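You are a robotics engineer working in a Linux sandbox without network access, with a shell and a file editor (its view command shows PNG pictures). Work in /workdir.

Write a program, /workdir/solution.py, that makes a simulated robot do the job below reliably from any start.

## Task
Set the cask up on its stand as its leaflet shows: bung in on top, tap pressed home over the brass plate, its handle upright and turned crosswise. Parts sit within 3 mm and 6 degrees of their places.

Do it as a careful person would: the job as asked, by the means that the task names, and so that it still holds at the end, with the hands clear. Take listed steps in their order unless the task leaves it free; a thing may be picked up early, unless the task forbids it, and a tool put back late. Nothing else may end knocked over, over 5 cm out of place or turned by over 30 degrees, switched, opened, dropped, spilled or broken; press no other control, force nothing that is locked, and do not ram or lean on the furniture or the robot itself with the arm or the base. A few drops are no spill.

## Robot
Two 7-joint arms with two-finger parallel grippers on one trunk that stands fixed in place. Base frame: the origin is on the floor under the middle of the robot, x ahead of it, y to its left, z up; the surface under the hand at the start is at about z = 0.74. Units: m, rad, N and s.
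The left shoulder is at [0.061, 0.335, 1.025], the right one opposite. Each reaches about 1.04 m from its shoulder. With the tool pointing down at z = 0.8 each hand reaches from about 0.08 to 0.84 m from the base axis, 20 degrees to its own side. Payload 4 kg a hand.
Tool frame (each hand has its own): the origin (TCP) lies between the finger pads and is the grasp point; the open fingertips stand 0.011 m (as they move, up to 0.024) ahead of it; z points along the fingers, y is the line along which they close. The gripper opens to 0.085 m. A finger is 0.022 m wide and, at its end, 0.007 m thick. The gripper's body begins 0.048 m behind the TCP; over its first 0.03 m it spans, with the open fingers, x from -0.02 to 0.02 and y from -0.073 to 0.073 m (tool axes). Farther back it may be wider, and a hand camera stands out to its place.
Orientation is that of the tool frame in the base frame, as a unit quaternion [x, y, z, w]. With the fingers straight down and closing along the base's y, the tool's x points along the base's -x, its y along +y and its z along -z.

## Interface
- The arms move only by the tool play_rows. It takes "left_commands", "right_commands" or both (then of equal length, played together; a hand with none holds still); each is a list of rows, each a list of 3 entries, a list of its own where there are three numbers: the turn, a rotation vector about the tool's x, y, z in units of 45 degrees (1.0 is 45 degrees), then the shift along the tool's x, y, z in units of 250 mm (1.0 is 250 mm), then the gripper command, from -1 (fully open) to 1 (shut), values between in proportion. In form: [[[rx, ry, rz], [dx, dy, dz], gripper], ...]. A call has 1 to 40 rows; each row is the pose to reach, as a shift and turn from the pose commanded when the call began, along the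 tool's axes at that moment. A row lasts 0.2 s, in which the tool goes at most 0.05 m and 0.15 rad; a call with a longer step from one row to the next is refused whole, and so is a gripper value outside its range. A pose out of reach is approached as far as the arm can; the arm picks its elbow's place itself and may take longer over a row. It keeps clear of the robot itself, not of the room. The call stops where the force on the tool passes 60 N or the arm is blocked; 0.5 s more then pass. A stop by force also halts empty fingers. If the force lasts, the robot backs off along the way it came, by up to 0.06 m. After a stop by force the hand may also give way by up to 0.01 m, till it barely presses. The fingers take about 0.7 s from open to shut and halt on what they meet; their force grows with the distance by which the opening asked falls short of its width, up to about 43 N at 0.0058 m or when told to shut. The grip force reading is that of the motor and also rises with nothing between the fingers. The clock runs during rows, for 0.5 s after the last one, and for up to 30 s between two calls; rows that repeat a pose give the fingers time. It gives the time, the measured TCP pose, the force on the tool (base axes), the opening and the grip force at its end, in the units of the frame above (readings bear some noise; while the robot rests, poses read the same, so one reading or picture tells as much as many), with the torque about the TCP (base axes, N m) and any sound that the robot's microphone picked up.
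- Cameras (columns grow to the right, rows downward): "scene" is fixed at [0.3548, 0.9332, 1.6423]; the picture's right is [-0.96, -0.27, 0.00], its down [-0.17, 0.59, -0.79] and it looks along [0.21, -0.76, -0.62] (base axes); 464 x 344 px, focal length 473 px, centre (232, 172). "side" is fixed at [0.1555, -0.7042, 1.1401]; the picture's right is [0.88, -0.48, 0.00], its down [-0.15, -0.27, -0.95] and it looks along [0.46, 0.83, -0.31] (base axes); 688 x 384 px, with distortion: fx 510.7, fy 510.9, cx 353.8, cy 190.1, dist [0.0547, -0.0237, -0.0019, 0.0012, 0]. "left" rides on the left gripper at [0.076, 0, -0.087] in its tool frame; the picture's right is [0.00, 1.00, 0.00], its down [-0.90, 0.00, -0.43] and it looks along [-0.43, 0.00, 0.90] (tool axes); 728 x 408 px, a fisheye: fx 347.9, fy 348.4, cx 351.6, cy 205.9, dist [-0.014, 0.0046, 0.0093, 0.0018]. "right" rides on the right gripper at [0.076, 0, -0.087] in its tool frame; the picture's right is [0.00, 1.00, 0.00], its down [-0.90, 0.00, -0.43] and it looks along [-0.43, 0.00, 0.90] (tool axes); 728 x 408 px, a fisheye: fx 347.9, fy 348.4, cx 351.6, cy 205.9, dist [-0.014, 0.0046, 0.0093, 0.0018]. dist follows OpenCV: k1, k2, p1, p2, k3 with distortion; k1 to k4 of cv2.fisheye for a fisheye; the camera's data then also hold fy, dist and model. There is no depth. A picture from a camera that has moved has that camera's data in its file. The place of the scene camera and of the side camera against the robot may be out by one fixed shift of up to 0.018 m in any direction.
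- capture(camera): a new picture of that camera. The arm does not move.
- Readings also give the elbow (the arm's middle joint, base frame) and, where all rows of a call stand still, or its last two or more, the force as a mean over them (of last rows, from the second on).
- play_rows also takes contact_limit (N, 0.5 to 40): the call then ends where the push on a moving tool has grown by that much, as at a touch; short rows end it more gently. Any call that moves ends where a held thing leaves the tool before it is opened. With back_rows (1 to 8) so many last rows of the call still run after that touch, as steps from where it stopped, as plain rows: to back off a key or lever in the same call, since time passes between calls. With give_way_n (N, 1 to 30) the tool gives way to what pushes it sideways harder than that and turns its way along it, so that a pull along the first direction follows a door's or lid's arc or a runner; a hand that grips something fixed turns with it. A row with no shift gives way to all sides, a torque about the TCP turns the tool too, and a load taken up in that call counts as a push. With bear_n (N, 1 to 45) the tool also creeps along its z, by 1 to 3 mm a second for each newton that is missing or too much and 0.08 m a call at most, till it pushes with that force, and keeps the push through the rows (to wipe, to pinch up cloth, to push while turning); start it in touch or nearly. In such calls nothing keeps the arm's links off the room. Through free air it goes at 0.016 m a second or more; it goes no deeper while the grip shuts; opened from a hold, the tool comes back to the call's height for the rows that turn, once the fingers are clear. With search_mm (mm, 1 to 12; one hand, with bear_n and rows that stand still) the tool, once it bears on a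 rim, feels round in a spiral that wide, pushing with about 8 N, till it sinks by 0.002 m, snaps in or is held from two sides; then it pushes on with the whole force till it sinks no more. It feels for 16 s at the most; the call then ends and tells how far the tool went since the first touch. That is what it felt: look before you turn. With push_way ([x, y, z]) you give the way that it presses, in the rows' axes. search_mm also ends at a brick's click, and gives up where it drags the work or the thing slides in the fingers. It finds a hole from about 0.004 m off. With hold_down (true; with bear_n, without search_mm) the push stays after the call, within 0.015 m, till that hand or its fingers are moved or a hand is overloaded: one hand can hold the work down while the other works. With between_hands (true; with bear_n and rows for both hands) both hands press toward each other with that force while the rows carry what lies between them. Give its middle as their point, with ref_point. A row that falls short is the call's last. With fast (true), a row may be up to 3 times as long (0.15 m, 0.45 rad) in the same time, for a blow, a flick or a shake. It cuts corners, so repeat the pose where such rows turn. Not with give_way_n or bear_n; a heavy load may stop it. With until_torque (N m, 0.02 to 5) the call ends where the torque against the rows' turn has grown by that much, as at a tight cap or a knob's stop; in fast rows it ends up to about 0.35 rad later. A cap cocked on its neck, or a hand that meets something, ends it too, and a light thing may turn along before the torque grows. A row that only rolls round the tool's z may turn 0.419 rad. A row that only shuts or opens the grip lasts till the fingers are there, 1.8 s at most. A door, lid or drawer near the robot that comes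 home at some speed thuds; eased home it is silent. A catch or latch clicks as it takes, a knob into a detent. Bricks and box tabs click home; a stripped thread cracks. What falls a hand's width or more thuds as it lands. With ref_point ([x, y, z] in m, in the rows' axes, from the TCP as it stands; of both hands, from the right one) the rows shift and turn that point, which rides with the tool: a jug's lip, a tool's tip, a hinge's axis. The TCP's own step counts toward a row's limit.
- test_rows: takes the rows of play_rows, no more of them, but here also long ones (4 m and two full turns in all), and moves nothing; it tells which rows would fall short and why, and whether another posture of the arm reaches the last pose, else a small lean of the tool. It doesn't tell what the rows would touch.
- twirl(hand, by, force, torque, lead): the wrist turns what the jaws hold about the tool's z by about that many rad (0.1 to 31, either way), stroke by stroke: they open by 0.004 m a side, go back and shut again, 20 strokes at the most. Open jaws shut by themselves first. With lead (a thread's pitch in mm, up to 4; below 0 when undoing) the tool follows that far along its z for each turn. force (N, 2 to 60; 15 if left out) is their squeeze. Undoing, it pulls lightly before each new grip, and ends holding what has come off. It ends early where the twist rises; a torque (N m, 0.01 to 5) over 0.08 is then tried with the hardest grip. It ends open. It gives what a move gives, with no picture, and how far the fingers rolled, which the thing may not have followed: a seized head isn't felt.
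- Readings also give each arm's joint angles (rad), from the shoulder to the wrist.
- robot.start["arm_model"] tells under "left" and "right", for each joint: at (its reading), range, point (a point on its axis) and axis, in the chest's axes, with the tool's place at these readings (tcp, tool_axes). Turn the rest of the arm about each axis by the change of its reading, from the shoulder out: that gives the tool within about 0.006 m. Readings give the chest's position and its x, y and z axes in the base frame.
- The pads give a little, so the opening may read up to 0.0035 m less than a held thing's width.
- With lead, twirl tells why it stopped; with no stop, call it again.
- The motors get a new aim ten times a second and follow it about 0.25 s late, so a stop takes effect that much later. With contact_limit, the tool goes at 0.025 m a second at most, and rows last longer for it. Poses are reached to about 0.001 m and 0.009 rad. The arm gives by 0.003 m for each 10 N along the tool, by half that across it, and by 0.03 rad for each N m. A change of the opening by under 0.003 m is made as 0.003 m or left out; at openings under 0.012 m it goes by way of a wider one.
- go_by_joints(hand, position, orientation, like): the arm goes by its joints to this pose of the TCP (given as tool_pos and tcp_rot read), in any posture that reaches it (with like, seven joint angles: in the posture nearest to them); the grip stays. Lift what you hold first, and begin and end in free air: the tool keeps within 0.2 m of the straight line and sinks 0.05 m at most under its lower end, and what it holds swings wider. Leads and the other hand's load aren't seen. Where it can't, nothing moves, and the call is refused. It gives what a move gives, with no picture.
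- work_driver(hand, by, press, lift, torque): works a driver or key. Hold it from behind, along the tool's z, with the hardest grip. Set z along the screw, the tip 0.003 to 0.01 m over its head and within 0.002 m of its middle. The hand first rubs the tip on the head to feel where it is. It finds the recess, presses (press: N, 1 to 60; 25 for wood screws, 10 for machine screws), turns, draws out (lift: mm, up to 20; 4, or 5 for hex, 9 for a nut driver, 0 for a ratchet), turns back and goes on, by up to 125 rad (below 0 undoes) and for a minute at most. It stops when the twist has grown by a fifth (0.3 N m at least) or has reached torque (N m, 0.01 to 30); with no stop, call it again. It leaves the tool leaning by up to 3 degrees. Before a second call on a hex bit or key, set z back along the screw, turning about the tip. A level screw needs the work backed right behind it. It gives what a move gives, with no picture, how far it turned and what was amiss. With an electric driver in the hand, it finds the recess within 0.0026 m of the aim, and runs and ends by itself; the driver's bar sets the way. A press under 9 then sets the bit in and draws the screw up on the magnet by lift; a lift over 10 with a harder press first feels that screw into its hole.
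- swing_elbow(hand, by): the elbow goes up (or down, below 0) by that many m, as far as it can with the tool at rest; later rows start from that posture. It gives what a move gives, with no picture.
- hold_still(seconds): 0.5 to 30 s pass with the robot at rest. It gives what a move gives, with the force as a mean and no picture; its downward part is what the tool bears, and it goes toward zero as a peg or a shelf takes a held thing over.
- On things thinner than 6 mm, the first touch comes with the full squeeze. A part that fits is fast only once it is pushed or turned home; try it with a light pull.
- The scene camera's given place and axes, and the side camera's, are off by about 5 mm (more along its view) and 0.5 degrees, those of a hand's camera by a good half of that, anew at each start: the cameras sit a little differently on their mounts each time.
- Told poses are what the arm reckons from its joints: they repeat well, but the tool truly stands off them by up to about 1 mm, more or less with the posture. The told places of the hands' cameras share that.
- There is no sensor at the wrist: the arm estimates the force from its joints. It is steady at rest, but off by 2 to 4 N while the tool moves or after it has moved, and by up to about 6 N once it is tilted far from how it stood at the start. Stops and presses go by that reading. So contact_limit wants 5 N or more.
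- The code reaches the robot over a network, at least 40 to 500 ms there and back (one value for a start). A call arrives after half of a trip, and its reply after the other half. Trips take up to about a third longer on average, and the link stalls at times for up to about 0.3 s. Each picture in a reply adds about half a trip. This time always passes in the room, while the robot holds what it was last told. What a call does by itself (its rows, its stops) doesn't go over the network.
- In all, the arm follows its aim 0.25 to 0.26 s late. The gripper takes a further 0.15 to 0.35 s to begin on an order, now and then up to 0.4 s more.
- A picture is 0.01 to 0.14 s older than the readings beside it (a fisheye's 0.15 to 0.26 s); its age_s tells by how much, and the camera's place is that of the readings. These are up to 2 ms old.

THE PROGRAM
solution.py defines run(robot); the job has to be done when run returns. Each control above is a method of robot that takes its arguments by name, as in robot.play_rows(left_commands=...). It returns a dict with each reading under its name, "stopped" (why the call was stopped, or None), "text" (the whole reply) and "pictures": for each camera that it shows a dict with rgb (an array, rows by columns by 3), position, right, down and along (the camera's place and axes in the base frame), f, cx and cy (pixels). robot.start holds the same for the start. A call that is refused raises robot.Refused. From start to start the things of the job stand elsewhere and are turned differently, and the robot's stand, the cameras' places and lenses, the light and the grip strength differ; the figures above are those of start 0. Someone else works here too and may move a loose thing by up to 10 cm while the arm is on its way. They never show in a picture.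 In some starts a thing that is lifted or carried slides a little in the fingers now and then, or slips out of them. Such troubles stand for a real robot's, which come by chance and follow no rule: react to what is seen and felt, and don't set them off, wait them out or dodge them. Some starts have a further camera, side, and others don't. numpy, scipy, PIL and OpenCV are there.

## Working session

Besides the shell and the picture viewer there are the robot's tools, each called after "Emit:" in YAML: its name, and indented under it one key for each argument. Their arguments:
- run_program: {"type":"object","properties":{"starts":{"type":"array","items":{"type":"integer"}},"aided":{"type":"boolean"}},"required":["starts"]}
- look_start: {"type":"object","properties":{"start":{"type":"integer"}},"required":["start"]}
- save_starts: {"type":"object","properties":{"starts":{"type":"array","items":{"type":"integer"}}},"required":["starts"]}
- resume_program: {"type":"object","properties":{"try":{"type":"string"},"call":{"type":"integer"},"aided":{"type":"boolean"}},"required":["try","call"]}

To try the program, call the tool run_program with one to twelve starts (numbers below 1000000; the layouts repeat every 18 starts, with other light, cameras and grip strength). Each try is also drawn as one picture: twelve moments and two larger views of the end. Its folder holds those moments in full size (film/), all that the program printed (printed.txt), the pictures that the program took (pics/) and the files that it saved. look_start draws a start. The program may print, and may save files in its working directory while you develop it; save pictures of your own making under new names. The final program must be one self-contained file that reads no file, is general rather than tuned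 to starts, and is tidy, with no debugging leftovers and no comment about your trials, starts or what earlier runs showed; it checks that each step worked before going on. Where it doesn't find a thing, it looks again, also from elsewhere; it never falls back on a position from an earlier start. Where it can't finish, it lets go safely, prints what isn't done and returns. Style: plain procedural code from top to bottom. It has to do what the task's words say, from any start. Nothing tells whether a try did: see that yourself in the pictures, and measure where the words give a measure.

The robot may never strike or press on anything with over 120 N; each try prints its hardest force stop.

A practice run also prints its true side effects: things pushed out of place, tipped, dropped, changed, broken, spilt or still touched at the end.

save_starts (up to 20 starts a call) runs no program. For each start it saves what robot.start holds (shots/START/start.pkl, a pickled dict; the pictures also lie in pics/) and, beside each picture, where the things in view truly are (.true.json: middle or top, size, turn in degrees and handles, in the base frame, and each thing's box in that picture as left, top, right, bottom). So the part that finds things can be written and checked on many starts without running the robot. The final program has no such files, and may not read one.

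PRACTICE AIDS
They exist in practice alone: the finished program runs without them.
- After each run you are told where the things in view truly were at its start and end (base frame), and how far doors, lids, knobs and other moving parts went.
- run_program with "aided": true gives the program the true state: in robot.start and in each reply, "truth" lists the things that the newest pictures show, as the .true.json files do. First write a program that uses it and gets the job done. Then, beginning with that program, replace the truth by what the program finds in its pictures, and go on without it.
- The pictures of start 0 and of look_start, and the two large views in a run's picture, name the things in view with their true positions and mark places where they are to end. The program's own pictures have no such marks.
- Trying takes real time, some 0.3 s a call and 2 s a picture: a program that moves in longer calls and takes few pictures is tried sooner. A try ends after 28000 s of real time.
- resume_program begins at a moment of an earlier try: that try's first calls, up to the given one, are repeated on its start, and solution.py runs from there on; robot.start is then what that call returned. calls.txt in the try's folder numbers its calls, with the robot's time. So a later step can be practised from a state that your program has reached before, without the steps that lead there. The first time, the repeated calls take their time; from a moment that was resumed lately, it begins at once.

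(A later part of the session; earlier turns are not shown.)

```bash
cd /workdir; cat src/d_search.py src/e_motion.py src/f_room.py
```

```text
# ---------------------------------------------------------------- searching

UPRIGHT, ON_BACK, ON_SIDE, UPENDED = np.eye(4), turn(Y, -90), turn(X, 90), turn(X, 180)
# the ways in which a part can lie: orientation, the height of its origin, the span of distinct yaws
RESTS = {
    'board': [(UPRIGHT, 0.005, 20)],
    'leaflet': [(UPRIGHT, 0.0, 50)],
    'plinth': [(UPRIGHT, 0.019, 90)],
    'cask': [(UPRIGHT, 0.0534, 180)],
    'cradle': [(UPRIGHT, 0.031, 180), (ON_SIDE, 0.05, 360), (ON_BACK, 0.006, 360), (UPENDED, 0.031, 180)],
    'tap': [(UPRIGHT, 0.011, 360), (ON_SIDE, 0.011, 360), (ON_BACK, 0.029, 180)],
    'handle': [(UPRIGHT, 0.025, 180), (ON_BACK, 0.006, 360), (turn(X, 66), 0.0135, 360), (ON_SIDE, 0.018, 360),
               (UPENDED, 0.025, 180)],
    'bung': [(UPRIGHT, 0.015, 1), (ON_BACK, 0.016, 360), (turn(Y, -63), 0.0146, 360), (UPENDED, 0.015, 1)],
}


def ground(points):
    """The height of the table, board or plinth under points."""
    height = np.full(points.shape[:-1], TABLE)
    for name, half in (('board', (0.165, 0.385, 0.005)), ('plinth', (0.105, 0.07, 0.009))):
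        if name in world:
            local = apply(inverse(world[name]), points)
            height[(np.abs(local[..., :2]) < half[:2]).all(-1)] += 2 * half[2]
    return height


def prepare(view):
    """Adds to a view what searching needs: edge strength and direction, busy spots, the board's green."""
    if 'green' in view:
        return
    image = cv2.GaussianBlur(view['image'], (0, 0), 0.6)
    dx, dy = (cv2.Sobel(image, -1, *order) / 8 for order in ((1, 0), (0, 1)))
    xx, yy, xy = (dx * dx).sum(2), (dy * dy).sum(2), (dx * dy).sum(2)
    strength = np.clip((np.sqrt(xx + yy) / (image.mean(2) + 40) - 0.012) / 0.04, 0, 1)
    angle = np.arctan2(2 * xy, xx - yy) / 2
    total, cosine, sine = (cv2.blur(strength * part, (61, 61)) for part in (1, np.cos(2 * angle), np.sin(2 * angle)))
    colours = view['image'][::6, ::6].reshape(-1, 3) + 10
    colours = colours[(colours[:, 1] > min(70, colours[:, 1].mean())) & (colours[:, 1] < 262)]
    warmth = colours[:, 0] / colours[:, 1]
    view.update(strength=strength, angle=angle, busy=total - np.hypot(cosine, sine) > 0.03,
                green=np.median(colours[warmth <= np.percentile(warmth, 15)], 0))


def edge_maps(view, spread):
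    """For eight directions, how near each pixel is to an edge that faces that way."""
    if ('edges', spread) not in view:
        disc = cv2.getStructuringElement(cv2.MORPH_ELLIPSE, (2 * spread - 1,) * 2)
        maps = [view['strength'] * np.cos(view['angle'] - k * np.pi / 8) ** 10 for k in range(8)]
        maps = np.stack([cv2.blur(cv2.dilate(one, disc), (3, 3)) for one in maps])
        view['edges', spread] = (100 * (maps - 0.4 * np.roll(maps, 4, 0))).astype(np.int8)
    return view['edges', spread]


def might_be(view, name, points):
    """Whether the picture shows that part's kind of wood at points, judged against the green board."""
    prepare(view)
    column, row = np.clip(project(view, points).round().astype(int), 0, np.array(view['busy'].shape[::-1]) - 1).T
    red, green, _ = np.log((view['image'][row, column] + 10) / view['green']).T
    if kind(name) in ('board', 'leaflet'):
        return np.ones(len(points), bool)
    dark = (red - green > 0.12) & (green < 0.2)
    wood = dark if kind(name) in ('plinth', 'cradle', 'handle') else (red - green > 0.06) | (green > 0.2)
    return wood & (view['busy'][row, column] | (SIZE[kind(name)] > 0.07))


def score_places(view, name, orientation, places, step):
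    """How well the part's outline meets the picture's edges at each of some neighbouring places."""
    middle, eye = places.mean(0), camera(view)[:3, 3]
    pose = placed(orientation, middle)
    points, tangents = outline(name, apply(inverse(pose), eye))
    every = 1 + len(points) // 70
    points, tangents = apply(pose, points[::every]), tangents[::every] @ pose[:3, :3].T
    total = len(points)
    if SIZE[kind(name)] > 0.1:
        free = in_sight(view, points, name)
        points, tangents = points[free], tangents[free]
    if len(points) < 10:
        return 0
    pixels, normals = normals_at(view, points, tangents)
    slopes = np.stack([project(view, points + 0.01 * a) - project(view, points - 0.01 * a) for a in (X, Y, Z)])
    pixels = (pixels + np.tensordot((places - middle) / 0.02, slopes, 1)).round().astype(int)
    spread = int(np.clip(0.55 * step * view['focal'][0] / np.linalg.norm(eye - middle) + 1, 2, 6))
    maps = edge_maps(view, spread)
    facing = np.round(np.arctan2(normals[:, 1], normals[:, 0]) * 8 / np.pi).astype(int) % 8
    inside = (pixels >= 0).all(-1) & (pixels < maps.shape[:0:-1]).all(-1)
    pixels *= inside[..., None]
    hits = maps[facing, pixels[..., 1], pixels[..., 0]] * inside
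    return hits.sum(1, dtype=float) / (100 * max(len(points), total / 2))


def candidates(views, name, rest, low, high):
    """The most promising poses of a part lying in one way within a rectangle, best first."""
    orientation, height, span = rest
    step = float(np.clip(SIZE[kind(name)] / 11, 0.003, 0.008))
    grid = np.stack(np.meshgrid(np.arange(low[0], high[0], step), np.arange(low[1], high[1], step), [0.0]), -1)
    places = grid.reshape(-1, 3)
    small = SIZE[kind(name)] < 0.1
    places[:, 2] = height + (ground(places) if small else TABLE)
    wood = np.array([might_be(view, name, places) for view in views])
    framed = np.array([in_frame(view, project(view, places)) for view in views])
    keep = (wood & framed).sum(0) > 0.4 * framed.sum(0)
    places, wood, seen = places[keep], wood[:, keep], framed[:, keep]
    if small and len(places):
        seen = np.array([in_sight(view, places, name) for view in views])
    keep = (wood & seen).sum(0) > 0.7 * seen.sum(0)
    places, seen = places[keep], seen[:, keep]
    count = int(np.ceil(np.radians(span) * SIZE[kind(name)] / (2 * step)))
    turns = [turn(Z, span * ((k + 0.5) / count - 0.5)) @ orientation for k in range(count)]
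    scores = np.zeros((count, len(places)))
    tiles = np.unique(places[:, :2] // (16 * step), axis=0, return_inverse=True)[1].ravel()
    for tile in np.unique(tiles):
        here = np.flatnonzero(tiles == tile)
        away = vec(*[np.linalg.norm(camera(view)[:3, 3] - places[here[0]]) for view in views])
        best = np.argsort(-seen[:, here].mean(1) / away)[:4]
        for view, visible in zip([views[i] for i in best], seen[best][:, here]):
            if visible.any():
                for k in range(count):
                    scores[k, here] += visible * score_places(view, name, turns[k], places[here], step)
        scores[:, here] /= seen[best][:, here].sum(0) + 0.3
    found = []
    while len(found) < 5 and scores.size and scores.max() > 0.15:
        k, best = np.unravel_index(scores.argmax(), scores.shape)
        found.append((scores[k, best], placed(turns[k], places[best])))
        alike = np.abs(np.arange(count) - k) <= count // 8 + 1
        scores[np.ix_(alike, np.linalg.norm(places - places[best], axis=1) < 0.012)] = 0
    return found


def overlap(name):
    """How deep a part, as it stands in world, reaches into another or into the table."""
    points = apply(world[name], EDGES[kind(name)][:, :3])
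    clearances = [distance(thing, apply(inverse(pose), points)).min() for thing, pose in world.items() if thing != name]
    return -min(clearances + [points[:, 2].min() - TABLE if name in STEPS else 0])


def search(views, name, low, high, enough=0.75, askew=False):
    """Looks for a part within a rectangle of the table. Sets its pose and returns the fit's support, or 0.

    With askew, it may also lie propped against something.
    """
    before = world.pop(name, None)
    best, best_pose = 0.5, None
    groups = [[rest] for rest in RESTS[kind(name)]]
    if askew and name != 'cask':
        groups += [[(turn(axis, angle) @ orientation, height + 0.003, 360) for axis in (X, Y) for angle in (20, -20)]
                   for orientation, height, _ in RESTS[kind(name)]]
    for group in groups if views else ():
        if best > (0.9 if len(group) == 1 else enough):
            break
        found = [one for rest in group for one in candidates(views, name, rest, low, high)]
        found = sorted(found, key=lambda one: -one[0])[:8]
        for score, world[name] in found:
            if score > 0.7 * found[0][0]:
                support = fit(views, {name: loose(5, 0.3, 0.3, 8)}, (6, 4, 3, 2))[name] if len(group) == 1 else 0
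                if support < enough:
                    support = fit(views, {name: loose(4, 3, 8, 8)}, (6, 4, 3, 2, 2))[name] - 0.03
                support *= min(1, points_shown(views, name) / 90)
                if support > best and overlap(name) < 0.004:
                    best, best_pose = support, world[name]
        world.pop(name, None)
    if best_pose is not None or before is not None:
        world[name] = before if best_pose is None else best_pose
    return best if best_pose is not None else 0


def find_roll(views):
    """Rolls the cask's pose till its bung hole lies on the dark spot, or out of sight. Returns whether it did."""
    spots = vec(*[(x, 0, 0.055) for x in (0, 0.005, -0.005, 0.016, -0.016)], (0, 0.006, 0.0547), (0, -0.006, 0.0547))
    shades = {}
    for angle in range(-180, 180, 3):
        pose = world['cask'] @ turn(X, angle)
        points, seen = apply(pose, spots), []
        for view in views:
            facing = unit(camera(view)[:3, 3] - points[0]) @ pose[:3, 2] > 0.3
            if facing and in_sight(view, points, 'cask').all():
                column, row = project(view, points).round().astype(int).T
                red = view['image'][row, column, 0]
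                seen.append(red[[0, 1, 2, 5, 6]].mean() / (red[3:5].min() + 1))
        if seen:
            shades[angle] = np.mean(seen)
    dark = [a for a in shades if shades[a] < min(0.65, min(shades.values()) + 0.08)]
    change = min(dark, key=lambda a: abs(a - np.median(dark)), default=0)
    if all(angle in shades for angle in range(-12, 13, 3)) and min(shades.values()) > 0.8:
        change = np.median(list(shades)) + 180
    if abs(change) <= (3 if 0 in shades else 24):
        return False
    world['cask'] = world['cask'] @ turn(X, change)
    return True


def refit(views, name, freedom, enough=0.55):
    """Corrects a part's pose from pictures. Returns False, changing nothing, if it is not there."""
    before, results = world[name], []
    for spans in ((5, 3, 2, 2), (14, 10, 6, 4, 2, 2)):
        world[name] = before
        support = fit(views, {name: freedom}, spans)[name]
        if name == 'cask' and support > 0.4 and 'bung' not in done and find_roll(views):
            support = fit(views, {name: freedom}, (4, 3, 2, 2))[name]
        results.append((support - 0.02 * len(results), world[name]))
        if support > 0.85:
            break
    support, pose = max(results, key=lambda result: result[0])
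    world[name] = pose if support > enough else before
    return support > enough


# ---------------------------------------------------------------- moving

class Trouble(Exception):
    """A step did not go as it should."""


def note(reply):
    """Takes over a reply's readings; held parts ride with their hand."""
    now.update(reply)
    if 'out of reach' in reply['text']:
        now['stopped'] = now['stopped'] or 'a pose is out of reach'
    if 'tap' in world and 'snap' in reply['text']:
        snapped.add('tap')
    for hand, (name, grasp, _) in held.items():
        world[name] = tool(hand) @ grasp


def tool(hand):
    pose = shift(bias[hand] + now[hand + '_tool_pos'])
    pose[:3, :3] = Rotation.from_quat(now[hand + '_tcp_rot']).as_matrix()
    return pose


def force(hand):
    return vec(*now[hand + '_wrist_force'])


def width(hand):
    return now[hand + '_width']


def shoulder(hand):
    return vec(0.06, 0.335 * SIDE[hand], 1.025)


def wrist_yaw(hand, poses):
    """The yaw of tool poses, counted within the range of that wrist."""
    yaw = np.degrees(np.arctan2(-poses[..., 1, 0] - poses[..., 0, 1], poses[..., 1, 1] - poses[..., 0, 0]))
    return (yaw - 115 * SIDE[hand] + 180) % 360 + 115 * SIDE[hand] - 180


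def wrist_angles(hand, pose):
    """A tool pose's yaw, and its lean as a rotation vector."""
    yaw = wrist_yaw(hand, pose)
    return yaw, Rotation.from_matrix((pose @ DOWN @ turn(Z, -yaw))[:3, :3]).as_rotvec()


def between(hand, a, b, share):
    (yaw_a, lean_a), (yaw_b, lean_b) = wrist_angles(hand, a), wrist_angles(hand, b)
    upright = placed(turn(Z, yaw_a + share * (yaw_b - yaw_a)) @ DOWN, a[:3, 3])
    return nudged(upright, np.r_[share * (b[:3, 3] - a[:3, 3]), lean_a + share * (lean_b - lean_a)])


def stretch(hand, a, b, pace):
    """How many rows it takes from a to b, at pace m a row."""
    (yaw_a, lean_a), (yaw_b, lean_b) = wrist_angles(hand, a), wrist_angles(hand, b)
    angle = np.radians(abs(yaw_b - yaw_a)) + np.linalg.norm(lean_b - lean_a)
    return int(np.ceil(max(apart(a, b)[0] / pace, angle / min(0.14, 7 * pace)) - 1e-6))


def as_rows(start, poses, opening):
    twists = [difference(np.eye(4), inverse(start) @ pose) for pose in poses]
    grip = float(np.clip(1 - 2 * opening / WIDE, -1, 1))
    return [[(t[3:] / (np.pi / 4)).tolist(), (t[:3] / 0.25).tolist(), grip] for t in twists]


def drive(ways, pace=0.04, rest=0):
    """Takes each hand's aim through its list of poses, both in step. Returns whether nothing stopped it."""
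    rows = {hand: [] for hand in ways}
    for leg in range(max(map(len, ways.values()))):
        ends = {hand: (([aim[hand]] + way)[leg], way[leg]) for hand, way in ways.items()}
        count = max(stretch(hand, a, b, pace) for hand, (a, b) in ends.items())
        for hand, (a, b) in ends.items():
            rows[hand] += [between(hand, a, b, (k + 1) / count) for k in range(count)]
    rows = {hand: poses + ways[hand][-1:] * max(rest, not poses) for hand, poses in rows.items()}
    for first in range(0, max(map(len, rows.values())), 40):
        note(robot.play_rows(**{hand + '_commands': as_rows(aim[hand], poses[first:first + 40], asked[hand])
                                for hand, poses in rows.items()}))
        if now['stopped']:
            aim.update({hand: tool(hand) for hand in SIDE})
            return False
        aim.update({hand: poses[first:first + 40][-1] for hand, poses in rows.items()})
    return True


def lost_touch():
    """Whether the last stop came from a hand that holds no part and only lost touch with something."""
    return any('(%s hand): the held thing' % hand in now['stopped'] for hand in SIDE if hand not in held)


def move(hand, *poses, pace=0.04):
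    """Moves a hand through free air and checks that it arrives."""
    if not keeps_clear(hand, poses, 0.005):
        raise Trouble("the other arm is in the %s hand's way" % hand)
    if not (drive({hand: list(poses)}, pace) or lost_touch() and drive({hand: list(poses)}, pace)):
        raise Trouble('the %s arm was stopped: %s' % (hand, now['stopped']))
    off, angle = apart(tool(hand), poses[-1])
    if off > 0.006 or angle > 4:
        raise Trouble('the %s hand did not reach its pose' % hand)


def settle(hand, pose, within=0.0003, tries=4):
    """Corrects a hand's aim till the hand is measured at the pose."""
    for _ in range(tries):
        off, angle = apart(tool(hand), pose)
        if off < within and angle < 600 * within:
            break
        if not drive({hand: [nudged(aim[hand], difference(tool(hand), pose))]}, pace=0.005):
            raise Trouble('the %s arm was stopped: %s' % (hand, now['stopped']))


def jaws(hand, opening):
    asked[hand] = opening
    drive({hand: [aim[hand]]}, rest=4)


def reachable(hand, poses, margin=0.03):
    """Whether the arm can follow these poses from where it is, with that margin to the other arm."""
    if not keeps_clear(hand, poses, margin):
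        return False
    legs = [(a, b, stretch(hand, a, b, 0.04)) for a, b in zip([aim[hand]] + poses, poses)]
    share, rows = min(1, (39 - len(legs)) / (1 + sum(count for _, _, count in legs))), []
    for a, b, count in legs:
        rows += [between(hand, a, b, part) for part in np.linspace(0, 1, 2 + int(share * count))[1:]]
    try:
        reply = robot.test_rows(**{hand + '_commands': as_rows(aim[hand], rows, asked[hand])})
    except robot.Refused:
        return False
    return 'fall short' not in reply['text']


def look(hand):
    note(robot.hold_still(seconds=0.5))
    picture = robot.capture(camera=hand)['pictures'][hand]
    return make_view(hand, picture, {h: (shift(-bias[h]) @ tool(h), width(h)) for h in SIDE})


def viewpoint(target, yaw, lean, away):
    """The tool pose from which its camera sees the target in the upper middle of the picture."""
    pose = turn(Z, yaw) @ turn(Y, -lean) @ DOWN
    return placed(pose, target - apply(pose, vec(0.076, 0, -0.087) + away * vec(-0.33, 0, 0.944)))


def arm_axes(hand, angles):
    """For these joint angles: a point on each joint's axis, the axes, and the TCP (about the chest)."""
    model, pose, points, axes = robot.start['arm_model'][hand], np.eye(4), [], []
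    for point, axis, change in zip(np.array(model['point']), unit(np.array(model['axis'])), angles - model['at']):
        points.append(apply(pose, point))
        axes.append(pose[:3, :3] @ axis)
        pose = pose @ shift(point) @ turn(axis, np.degrees(change)) @ shift(-point)
    return np.array(points), np.array(axes), apply(pose, vec(*model['tcp']))


def swings(hand, push):
    """For the heights to which the elbow can swing: the load of that push on the wrist's weak joints, and the rise."""
    low, high = np.array(robot.start['arm_model'][hand]['range']).T
    start = vec(*now[hand + '_joint angles'])
    height = arm_axes(hand, start)[0][3, 2]
    for sense in (1, -1):
        angles = start
        for _ in range(120):
            points, axes, tcp = arm_axes(hand, angles)
            margin = min(*(angles - low), *(high - angles))
            if margin < -0.03 or points[3, 2] < -0.05:
                break
            speeds = np.cross(axes, tcp - points)
            torques = speeds @ push + np.cross(axes, (tcp + points[5]) / 2 - points) @ (-12 * Z)
            yield max(7.5, *np.abs(torques[4:6])) + 10 * max(0, 0.2 - margin), points[3, 2] - height
            swing = np.linalg.svd(np.c_[speeds, axes].T)[2][-1]
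            rate = swing[:3] @ np.cross(axes[:3], points[3] - points[:3])[:, 2]
            angles = angles + 0.02 * sense * np.sign(rate) * swing


def brace(hand, push):
    """Swings the elbow to where the wrist's two weak joints share that push best. Returns their load (N m)."""
    for _ in range(2):
        _, rise = min(swings(hand, push), key=lambda swing: swing[0] + abs(swing[1]))
        if abs(rise) > 0.004:
            note(robot.swing_elbow(hand=hand, by=float(rise)))
    return next(swings(hand, push), (np.inf,))[0]


# ---------------------------------------------------------------- keeping clear

@cache
def hand_points(millimetres):
    """Points on the surface of a hand with that opening."""
    points = []
    for middle, half in hand_boxes(millimetres / 1000):
        step = 0.005 if max(half) < 0.02 else 0.016
        lattice = np.stack(np.meshgrid(*[np.linspace(-1, 1, 2 + int(2 * h / step)) for h in half]), -1).reshape(-1, 3)
        points.append(middle + lattice[np.abs(lattice).max(1) > 0.999] * half)
    return np.vstack(points)


def gaps(pose, opening, ignore=(), load=None):
    """The room between a hand at this pose (with a load: its name and grasp) and each thing."""
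    points = hand_points(round(opening * 1000))
    if load:
        points = np.vstack([points, apply(load[1], EDGES[kind(load[0])][:, :3])])
    points = apply(pose, points)
    room = {'table': points[:, 2].min() - TABLE}
    for name, place in world.items():
        if name not in ignore:
            near = points[points[:, 2] < 0.81] if name in ('board', 'plinth') else points
            if SIZE[kind(name)] < 0.1:
                near = points[np.linalg.norm(points - place[:3, 3], axis=1) < SIZE[kind(name)] + 0.03]
            room[name] = distance(name, apply(inverse(place), near)).min() if len(near) else 0.03
    return room


def tightness(*rooms):
    """A cost for passing close to things; infinite where the hand would touch one."""
    least = [min(room.get(name, 1) for room in rooms) for name in set().union(*rooms)]
    return np.inf if min(least) < 0.001 else sum(3 * max(0, 1 - gap / 0.007) ** 2 for gap in least)


def arm_room(hand, pose):
    """The least room between a hand at this pose and the other arm."""
    facing = tool(other(hand))
    wrist = apply(facing, -0.31 * Z)
    forearm = now[other(hand) + '_elbow'] - wrist
    points = apply(pose, hand_points(round(1000 * width(hand))))
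    local = apply(inverse(facing), points)
    return min(rod_distance(points - wrist, unit(forearm), 0, np.linalg.norm(forearm), 0.06).min(),
               *[box_distance(local, *solid).min() for solid in hand_boxes(width(other(hand)))])


def keeps_clear(hand, poses, margin):
    """Whether a hand on its way through these poses stays that far from the other arm, or as far as it is now."""
    margin = min(margin, arm_room(hand, aim[hand]) - 0.002)
    return all(arm_room(hand, between(hand, a, b, share)) > margin for a, b in zip([aim[hand], *poses], poses)
               for share in np.linspace(0, 1, 2 + stretch(hand, a, b, 0.03))[1:])


def room_for(hand, pose):
    """The least room between a hand at this pose, with what it holds, and the things or the other arm."""
    load = held.get(hand)
    opening = width(hand) if load else max(width(hand), asked[hand])
    return min(arm_room(hand, pose), *gaps(pose, opening, load[:1] if load else (), load).values())


def drawn_in(hand, pose, reach=0.71):
    """The pose, moved level toward the shoulder if the wrist would be beyond that reach."""
    arm = apply(pose, -0.31 * Z) - shoulder(hand)
    inward = max(0, np.linalg.norm(arm[:2]) - np.sqrt(max(0, reach ** 2 - arm[2] ** 2)))
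    return shift(*(-inward * unit(arm[:2])), 0) @ pose


def ascent(hand, pose, height):
    """Two poses that lead from a pose up to that height: straight up, then inward where the arm is too short."""
    arm = apply(pose, -0.31 * Z) - shoulder(hand)
    reach, rise = max(0.72, np.linalg.norm(arm)), max(0, height - pose[2, 3])
    plumb = np.clip(np.sqrt(max(0, reach ** 2 - arm[:2] @ arm[:2])) - arm[2], 0, rise)
    return [shift(0, 0, plumb) @ pose, drawn_in(hand, shift(0, 0, rise) @ pose, reach)]


def route(hand, start, end):
    """The lowest way from start to end that rises, crosses clear of everything and comes down.

    A part is carried as low as it can be: it gains height only as it crosses.
    """
    top = max(start[2, 3], end[2, 3])
    ramps = np.arange(max(start[2, 3], 0.86), top - 0.01, 0.02) if hand in held else ()
    for height in (*ramps, *np.arange(top, max(top, 1.0) + 0.01, 0.02)):
        up, down = ascent(hand, start, height), ascent(hand, end, height)[::-1]
        count, margin = 1 + stretch(hand, up[1], down[0], 0.025), 0.022 if height < top else 0.014
        if all(room_for(hand, between(hand, up[1], down[0], k / count)) > margin for k in range(count + 1)):
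            break
    return up + down + [end]


def travel(hand, end, pace=0.04):
    """Takes a hand over the parts to a pose, by another posture of the arm if need be."""
    way = route(hand, aim[hand], end)
    if not reachable(hand, way):
        park(hand)
        way = route(hand, aim[hand], end)
        if not reachable(hand, way):
            raise Trouble('the %s hand cannot get where it is needed' % hand)
    move(hand, *way, pace=pace)


def park(hand):
    """Takes a hand out of the way, and its arm into the posture from which it has the most freedom.

    With a part in it, the hand stays over the board.
    """
    spot = on_board(0, 0.22 * SIDE[hand], 0.275) if hand in held else (0.45, 0.05 + 0.38 * SIDE[hand], 1.06)
    pose = shift(spot) @ turn(Z, 70 * SIDE[hand]) @ DOWN
    for _ in range(6):
        if apart(aim[hand], pose)[0] < 0.01 or drive({hand: route(hand, aim[hand], pose)}):
            break
        if 'out of reach' not in now['stopped'] and not lost_touch():
            raise Trouble('the %s arm was stopped: %s' % (hand, now['stopped']))
        if tool(hand)[2, 3] > 0.98:
            break
        drive({hand: [placed(between(hand, aim[hand], pose, 0.15), aim[hand][:3, 3])]})
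    off, angle = apart(tool(hand), pose)
    astray = off > 0.003 or angle > 1.2 or np.abs(now[hand + '_joint angles'] - POSTURE).max() > 0.45
    if astray and tool(hand)[2, 3] > 0.98:
        with suppress(robot.Refused):
            note(robot.go_by_joints(hand=hand, position=(pose[:3, 3] - bias[hand]).tolist(), like=POSTURE.tolist(),
                                    orientation=Rotation.from_matrix(pose[:3, :3]).as_quat().tolist()))
            aim[hand] = tool(hand) if now['stopped'] else pose
    if apart(tool(hand), pose)[0] > 0.02:
        raise Trouble('the %s hand cannot get out of the way' % hand)


def other(hand):
    return 'left' if hand == 'right' else 'right'
```

```bash
cd /workdir; cat src/g_find.py src/h_grasp.py
```

```text
# ---------------------------------------------------------------- looking round

# where the board keeps its large parts; they are looked for there first
LAID_OUT = {'cask': (0, 0.22), 'first cradle': (0.105, -0.2), 'second cradle': (0.03, -0.2), 'tap': (-0.089, -0.16)}


def look_at(hand, target, yaw, lean, away):
    """A list with one picture of the target, or an empty one if the hand cannot get there."""
    pose = viewpoint(target, yaw, lean, away)
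    park(other(hand))
    while room_for(hand, pose) < 0.025 and pose[2, 3] < 1.1:
        pose = shift(0, 0, 0.02) @ pose
    way = route(hand, aim[hand], pose)
    if not reachable(hand, way):
        return []
    move(hand, *way)
    return [look(hand)]


def look_round(target, away):
    """Pictures of a spot from three sides, as far as the arms reach."""
    nearer = next(iter(held), 'right' if target[1] < world['board'][1, 3] + 0.1 else 'left')
    views = []
    for hand in (nearer, other(nearer)):
        for yaw, lean in sorted(((15, 5), (95, 0), (175, -15)),
                                key=lambda v: abs(v[0] - abs(wrist_yaw(hand, aim[hand])))):
            views += look_at(hand, target, yaw * SIDE[hand], lean, away)
        if len(views) > 1:
            break
    return views


def on_board(x, y, z=0.015):
    return apply(world['board'], vec(x, y, z))


def find(name, views=(), near=None):
    """Finds a part: in the given pictures, then in new ones near its last place, then all over the table."""
    spots = [on_board(x, y) for x, y in ((0, -0.26), (0, 0.26), (0, 0), (0.15, -0.42), (0.15, 0.42))]
    if near is not None:
        spots = [near] + sorted(spots, key=lambda spot: np.linalg.norm(spot - near))
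    best = 0, world.get(name)
    for spot in spots:
        views = list(views) or look_round(vec(*spot[:2], 0.77), 0.32)
        support = search(views, name, spot - (0.24, 0.17, 0), spot + (0.24, 0.17, 0))
        if support < 0.72 and spot is near:
            support = search(views, name, spot - 0.06, spot + 0.06, askew=True) or support
        if 0 < support < 0.72:
            middle = world[name][:3, 3]
            views = look_round(middle, 0.22)
            support = search(views, name, middle - 0.025, middle + 0.025, askew=True)
        if support > best[0]:
            best = support, world[name]
        if support > 0.72:
            if name == 'cask':
                refit(views, name, loose(3, 1, 5, 3))
            return
        views = ()
    if best[1] is not None:
        world[name] = best[1]
    if best[0] < 0.6:
        raise Trouble('the %s is nowhere to be seen' % name)


def find_board():
    """Finds the board with the plinth on it, from above."""
    for x, height in ((0.37, 1.09), (0.3, 1.12), (0.45, 1.1)):
        drive({hand: [shift(x, 0.05 + 0.19 * side, height) @ turn(Z, 8 * side) @ DOWN]
               for hand, side in SIDE.items()})
        views = [look(hand) for hand in SIDE]
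        if search(views, 'plinth', (0.25, -0.25), (0.75, 0.35), 0.5):
            middle = world['plinth'][:3, 3]
            if any(search(views, 'board', middle - span, middle + span, 0.5) for span in (0.02, 0.12)):
                return views
    raise Trouble('the board and the plinth are nowhere to be seen')


def calibrate(hand, views):
    """Corrects a hand camera's mount from its pictures of the plinth and the board."""
    own = [view for view in views if view['hand'] == hand]
    for name, height in (('board', 0.005), ('plinth', 0.019)):
        world[name] = shift(*world[name][:2, 3], TABLE + height) @ turn(Z, heading(world[name]))
    fit(own, {'plinth': loose(5, 0, 0, 2), 'board': loose(5, 0.3, 0, 2)}, (12, 9, 6, 4, 3, 2, 2), remount=hand)


def find_leaflet(views):
    """Finds the leaflet, which stands behind the board, so that the hands can keep clear of it."""
    for hand in SIDE:
        if search(views, 'leaflet', on_board(0.18, -0.25), on_board(0.36, 0.25), 0.6) > 0.6:
            return
        world.pop('leaflet', None)
        views = views + look_at(hand, on_board(0.22, 0.1 * SIDE[hand], 0.1), 0, 35, 0.42)
    search(views, 'leaflet', on_board(0.16, -0.4), on_board(0.5, 0.4), 0.6)


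def survey():
    """Calibrates both hand cameras and finds every part."""
    views = find_board()
    for hand, x, y, yaw, lean, away in (
            ('left', 0.06, 0.1, 10, 20, 0.42), ('left', 0, 0.04, 90, 0, 0.3), ('left', 0, 0.04, 170, -10, 0.3),
            ('right', 0.06, -0.16, -10, 20, 0.4), ('right', 0.02, -0.22, -90, 0, 0.33),
            ('right', 0.06, -0.22, -180, -15, 0.33), ('right', 0, 0, -170, -10, 0.26),
            ('right', 0, 0, -90, 0, 0.26), ('right', 0, 0, -10, 0, 0.26)):
        views += look_at(hand, on_board(x, y), yaw, lean, away)
    calibrate('left', views)
    by_left = world['plinth']
    calibrate('right', views)
    offset = world['plinth'][:3, 3] - by_left[:3, 3]
    bias['left'], aim['left'] = bias['left'] + offset, shift(offset) @ aim['left']
    find_leaflet(views)
    missing = [name for name, place in LAID_OUT.items()
               if search(views, name, on_board(*place) - 0.012, on_board(*place) + 0.012) < 0.7]
    for name in missing:
        world.pop(name, None)
    for name in missing + ['bung', 'handle']:
        if search(views, name, on_board(-0.2, -0.42), on_board(0.2, 0.42)) < 0.72:
            doubted.add(name)
    if 'cask' in world:
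        refit(views, 'cask', loose(3, 1, 5, 3))


# ---------------------------------------------------------------- taking a part

# where the pads can take a part: the closing axis, the point between them and the width there
GRIPS = {
    'cradle': [(X, (0, 0, -0.006), 0.012), (Z, (0, 0, -0.011), 0.04),
               (Z, (0, 0.045, 0), 0.062), (Z, (0, -0.045, 0), 0.062)],
    'tap': [(Y, (-0.018, 0, 0), 0.022), (Z, (-0.018, 0, 0), 0.022), (X, (0, 0, 0), 0.058)],
    'handle': [(Y, (0, 0, 0.0162), 0.0355), (X, (0, 0, 0.0162), 0.0126), (Z, (0, 0, 0.0003), 0.0491),
               (Y, (0, 0, -0.012), 0.0094)],
    'bung': [(turn(Z, angle)[:3, 0], (0, 0, 0.0063), 0.032) for angle in range(0, 180, 15)] + [(Z, (0, 0, 0), 0.029)],
}


def awkwardness(hand, poses):
    """A cost for holding the hand in each of these poses; infinite beyond the arm's range."""
    fingers = poses[..., :3, 2]
    arm = poses[..., :3, 3] - 0.31 * fingers - shoulder(hand)
    length = np.linalg.norm(arm, axis=-1)
    cosine = np.clip((length ** 2 + 0.314 ** 2 - 0.421 ** 2) / (2 * 0.314 * length), -1, 1)[..., None]
    forearm = cosine * unit(arm) + np.sqrt(1 - cosine ** 2) * unit(unit(arm) * unit(arm)[..., 2:] - Z)
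    bend, lean = (np.degrees(np.arccos(np.clip((fingers * way).sum(-1), -1, 1))) for way in (forearm, -Z))
    yaw = wrist_yaw(hand, poses) * SIDE[hand]
    cost = ((lean / 30) ** 2 + np.maximum(0, np.abs(yaw - 100) - 85) / 40 + np.maximum(0, bend - 85) / 10
            + 4 * np.maximum(0, SIDE[hand] * (0.2 - poses[..., 1, 3])) + 40 * np.maximum(0, length - 0.68))
    return np.where((lean < 62) & (yaw > -25) & (yaw < 245) & (bend < 112) & (length < 0.73), cost, np.inf)


@cache
def grip_frames(name):
    """The ways to point a hand at a part: tool axes at the point between the pads, and the width there."""
    frames, spans = [], []
    for axis, middle, span in GRIPS[kind(name)]:
        for closing in (axis, -axis):
            for angle in np.add.outer((0, 90, 180, 270), (0, 10, 20, 30, 45, 60, 70, 80)).ravel():
                fingers = apply(turn(closing, angle), X if axis[2] else Z)
                frames.append(shift(middle))
                frames[-1][:3, :3] = np.c_[np.cross(closing, fingers), closing, fingers]
                spans.append(span)
    return np.array(frames), spans


def snugness(pose, opening, ignore=()):
    """The tightness of a hand's way in to a pose, along its fingers."""
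    return tightness(*[gaps(pose @ shift(0, 0, -back), opening, ignore) for back in (0, 0.015, 0.035)])


def remaining_effort(name, pose):
    """A cost for having to take a part from that pose to its place."""
    frames, spans = grip_frames(name)
    starts, ends = pose @ frames, np.array([seat(name) @ twin for twin in TWINS[kind(name)]])[:, None] @ frames
    costs = np.min([awkwardness(hand, starts) + awkwardness(hand, ends).min(0) for hand in SIDE], 0)
    costs[np.abs(starts[:, 2, 1]) > 0.3] = np.inf
    for index in np.argsort(costs)[:6]:
        hold = starts[index] @ shift(0, 0, -finger_reach(spans[index]))
        if costs[index] < 9 and snugness(hold, spans[index] + 0.008, [name, 'board']) < np.inf:
            return costs[index]
    return min(9, costs.min() + 3)


def grip_options(name, frame, span):
    """The clear ways to take a part along a grip frame: cost, tool pose in the part's frame, opening."""
    options = []
    for depth in (0.009, 0.006, 0.003):
        for aside in (0, 0.004, -0.004, 0.0075, -0.0075) if kind(name) != 'bung' else (0,):
            hold = frame @ shift(aside, 0, depth - finger_reach(span))
            for margin in (0.008, 0.004):
                cost = snugness(world[name] @ hold, span + 2 * margin)
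                if cost < np.inf:
                    options.append((cost + 150 * (0.009 - depth) + 60 * abs(aside), hold, span + 2 * margin))
                if cost < 0.5:
                    break
    return options


def choose_grasp(name, goals, best_yaw=None):
    """The best grasp that takes a part to one of the goals: hand, grasp, width, opening, goal; or None.

    With best_yaw the goals are its place; without, it is to be taken up again from there.
    """
    (frames, spans), options, queue = grip_frames(name), {}, []
    ends = np.array(goals)[:, None] @ frames
    later = vec(*[remaining_effort(name, goal) if best_yaw is None else 0 for goal in goals])[:, None]
    for hand in SIDE:
        costs = awkwardness(hand, world[name] @ frames) + awkwardness(hand, ends) + later
        costs += 0.4 * setbacks.count(due()) * chance.random(costs.shape)
        if best_yaw is not None:
            costs += np.abs(wrist_yaw(hand, ends) * SIDE[hand] - best_yaw) / 50
        queue += [(costs[k, index], chance.random(), hand, index, goals[k], None)
                  for k, index in np.argwhere(np.isfinite(costs))]
    heapq.heapify(queue)
    tests = 0
    while queue and tests < 30 and len(options) < 120:
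        cost, _, hand, index, goal, option = heapq.heappop(queue)
        frame, span = frames[index], spans[index]
        if option is None:
            if index not in options:
                options[index] = grip_options(name, frame, span)
            best = np.inf
            for candidate in sorted(options[index], key=lambda o: o[0]):
                if candidate[0] < best:
                    total = candidate[0] + snugness(goal @ candidate[1], span + 0.008, [name])
                    if total < best:
                        best, option = total, candidate
            if option is not None:
                heapq.heappush(queue, (cost + best, chance.random(), hand, index, goal, option))
        else:
            tests += 1
            _, hold, opening = option
            taking, leaving, back = world[name] @ hold, goal @ hold, shift(0, 0, -0.06)
            way = [taking, shift(0, 0, 0.06) @ taking, leaving @ back, leaving, leaving @ back]
            if reachable(hand, route(hand, aim[hand], taking @ back) + way, 0.04):
                return hand, inverse(hold), span, opening, goal
    return None


def confirm(views, name, freedom):
    """Corrects a part's pose from pictures, or reports that it is no longer where they should show it."""
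    if not refit(views, name, freedom) and points_shown(views, name) > 20:
        doubted.add(name)
        raise Trouble('the %s is not where it was' % name)


def check_neighbours(view, name):
    """Makes sure that the other loose parts in the picture have stayed where they were."""
    for neighbour in STEPS:
        near = np.linalg.norm(world[neighbour][:3, 3] - world[name][:3, 3]) < 0.2
        if near and neighbour != name and neighbour not in done:
            if points_shown([view], neighbour) > 40:
                before = world[neighbour]
                if not refit([view], neighbour, loose(2, 0.3, 0.3, 3), 0.35):
                    doubted.add(neighbour)
                    raise Trouble('the %s is not where it was' % neighbour)
                world[neighbour] = before


def pick(name, hand, grasp, span, opening):
    """Takes hold of a part as planned."""
    planned = world[name]
    park(other(hand))
    asked[hand] = opening
    travel(hand, planned @ inverse(grasp) @ shift(0, 0, -0.05))
    views = [look(hand)]
    confirm(views, name, loose(3, 0.5, 1, 4))
    check_neighbours(views[0], name)
    target = world[name] @ inverse(grasp)
    if apart(planned, world[name])[0] > 0.008 or snugness(target, opening) == np.inf:
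        raise Trouble('the %s stands a little otherwise than planned' % name)
    move(hand, target @ shift(0, 0, -0.035), target, pace=0.015)
    views.append(look(hand))
    confirm(views, name, loose(1, 1, 0.5, 2))
    settle(hand, world[name] @ inverse(grasp), 0.0005)
    slack = difference(grasp, inverse(tool(hand)) @ world[name])
    jaws(hand, 0)
    if abs(width(hand) - span) > 0.004:
        doubted.add(name)
        raise Trouble('the fingers did not close on the %s' % name)
    held[hand] = name, nudged(grasp, slack * (1, 0, 1, 0, 1, 0)), span


def lift(hand):
    move(hand, shift(0, 0, 0.035) @ aim[hand], pace=0.01)


def fit_evenly(views, name, freedom, spans):
    """Fits a part. Returns its support with each picture that shows it well counting alike."""
    fit(views, {name: freedom}, spans)
    supports = [fit([view], {name: 0 * freedom}, (2,))[name] for view in views]
    return np.average(supports, weights=[min(20, points_shown([view], name)) + 1e-9 for view in views])


def check_grip(hand, views):
    """Measures how the held part sits between the pads, from pictures taken as the hand now stands."""
    name, _, span = held[hand]
    expected, axes = world[name], block_diag(*[tool(hand)[:3, :3]] * 2)
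    firm = np.diag([0.0004, 0.0003, 0.0004, 0.004, 0.012, 0.004])
    slack = np.diag([0.0005 if len(views) == 1 else 0.003, 0.0004, 0.003, 0.006, 0.06, 0.006])
    best = fit_evenly(views, name, axes @ firm, (3, 2, 2)) + (0.1 if len(views) == 1 else -0.02), world[name]
    for x, z, angle in product((0, -0.005, 0.005), (0, 0.004, 0.008, -0.004), (0, -0.2, 0.2)):
        if best[0] > 0.86:
            break
        world[name] = nudged(expected, axes @ vec(x, 0, z, 0, angle, 0))
        support = fit_evenly(views, name, axes @ slack, (8, 5, 3, 2, 2)) - 0.02 * np.count_nonzero((x, z, angle))
        best = max(best, (support, world[name]), key=lambda result: result[0])
    world[name] = best[1] if best[0] > 0.5 else expected
    held[hand] = name, inverse(tool(hand)) @ world[name], span


def let_go(hand):
    """Opens the fingers a little and draws the hand back along them. Returns a picture from there."""
    span = held.pop(hand)[2]
    jaws(hand, span + 0.009)
    move(hand, tool(hand) @ shift(0, 0, -0.015), pace=0.008)
    move(hand, aim[hand] @ shift(0, 0, -0.035), pace=0.02)
    return look(hand)


def advance(hand, way, length, lag=0.004):
    """Feels the hand along a way in short steps, till it lags behind its aim. Returns how far it went."""
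    start, start_aim = tool(hand)[:3, 3], aim[hand]
    for sent in np.linspace(0, length, 1 + int(np.ceil(length / 0.004)))[1:]:
        if not drive({hand: [shift(sent * way) @ start_aim]}, pace=0.002):
            raise Trouble('the %s arm was stopped: %s' % (hand, now['stopped']))
        gone = (tool(hand)[:3, 3] - start) @ way
        if sent - gone > lag:
            break
    return gone


def free_spot(name):
    """A roomy place on the board, not far from the part."""
    grid = np.stack(np.meshgrid(np.arange(-0.11, 0.12, 0.01), np.arange(-0.33, 0.34, 0.01), [0.012]), -1).reshape(-1, 3)
    spots = apply(world['board'], grid)
    room = np.min([box_distance(grid, *fixture) for fixture in FIXTURES]
                  + [distance(thing, apply(inverse(pose), spots)) - 0.02 * (thing in ('plinth', 'cask'))
                     for thing, pose in world.items() if thing not in (name, 'board')], 0)
    away = np.linalg.norm(spots - world[name][:3, 3], axis=1) + np.abs(spots[:, 0] - 0.5)
    return spots[np.argmax(np.minimum(room, SIZE[kind(name)] + 0.03) - 0.04 * away)] - 0.007 * Z


def resting_poses(name, rest):
    """The poses in which a part can lie in that way on a free spot."""
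    spot = free_spot(name) + rest[1] * Z
    return [placed(turn(Z, yaw) @ rest[0] @ twin, spot) for yaw in range(0, 360, 30) for twin in TWINS[kind(name)][:2]]


def put_down(hand, goal):
    """Sets the held part down in that pose."""
    name = held[hand][0]
    travel(hand, shift(0, 0, 0.03) @ goal @ inverse(held[hand][1]), pace=0.025)
    check_grip(hand, [look(hand)])
    above = shift(0, 0, 0.005) @ goal @ inverse(held[hand][1])
    move(hand, above, pace=0.01)
    settle(hand, above, 0.0006)
    advance(hand, -Z, 0.012, 0.002)
    views = [let_go(hand)]
    world[name] = placed(goal, (*world[name][:2, 3], goal[2, 3]))
    confirm(views, name, loose(3, 0.5, 2, 4))


def put_away(hand):
    """Sets the held part down on a free spot, in the handiest way that its grasp allows."""
    name, grasp, _ = held[hand]
    for rest in RESTS[kind(name)]:
        goals = resting_poses(name, rest)
        costs = [awkwardness(hand, goal @ inverse(grasp)) for goal in goals]
        for index in np.argsort(costs)[:12]:
            pose = goals[index] @ inverse(grasp)
            if costs[index] + snugness(pose, width(hand) + 0.008, [name]) < np.inf:
                if reachable(hand, route(hand, aim[hand], pose)):
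                    put_down(hand, goals[index])
                    return
    raise Trouble('there is no place to put the %s down' % name)


def set_aside(name):
    """Moves a part to a free spot, as nearly upright as one grasp allows; or else the part that hems it in."""
    neighbours = sorted((np.linalg.norm(world[part][:3, 3] - world[name][:3, 3]), part)
                        for part in STEPS if part not in done and part != 'cask')
    for part in [part for away, part in neighbours if away < 0.1]:
        rests = RESTS[kind(part)]
        if part == 'handle' and world[part][2, 2] < 0.9:    # it stands badly on its stem, so laying it flat comes first
            rests = rests[1::-1] + rests[2:]
        for rest in rests:
            plan = choose_grasp(part, resting_poses(part, rest))
            if plan:
                setbacks.append(due())
                pick(part, *plan[:4])
                lift(plan[0])
                put_down(plan[0], plan[4])
                return
    doubted.add(name)
    raise Trouble('there is no way to take the %s' % name)
```

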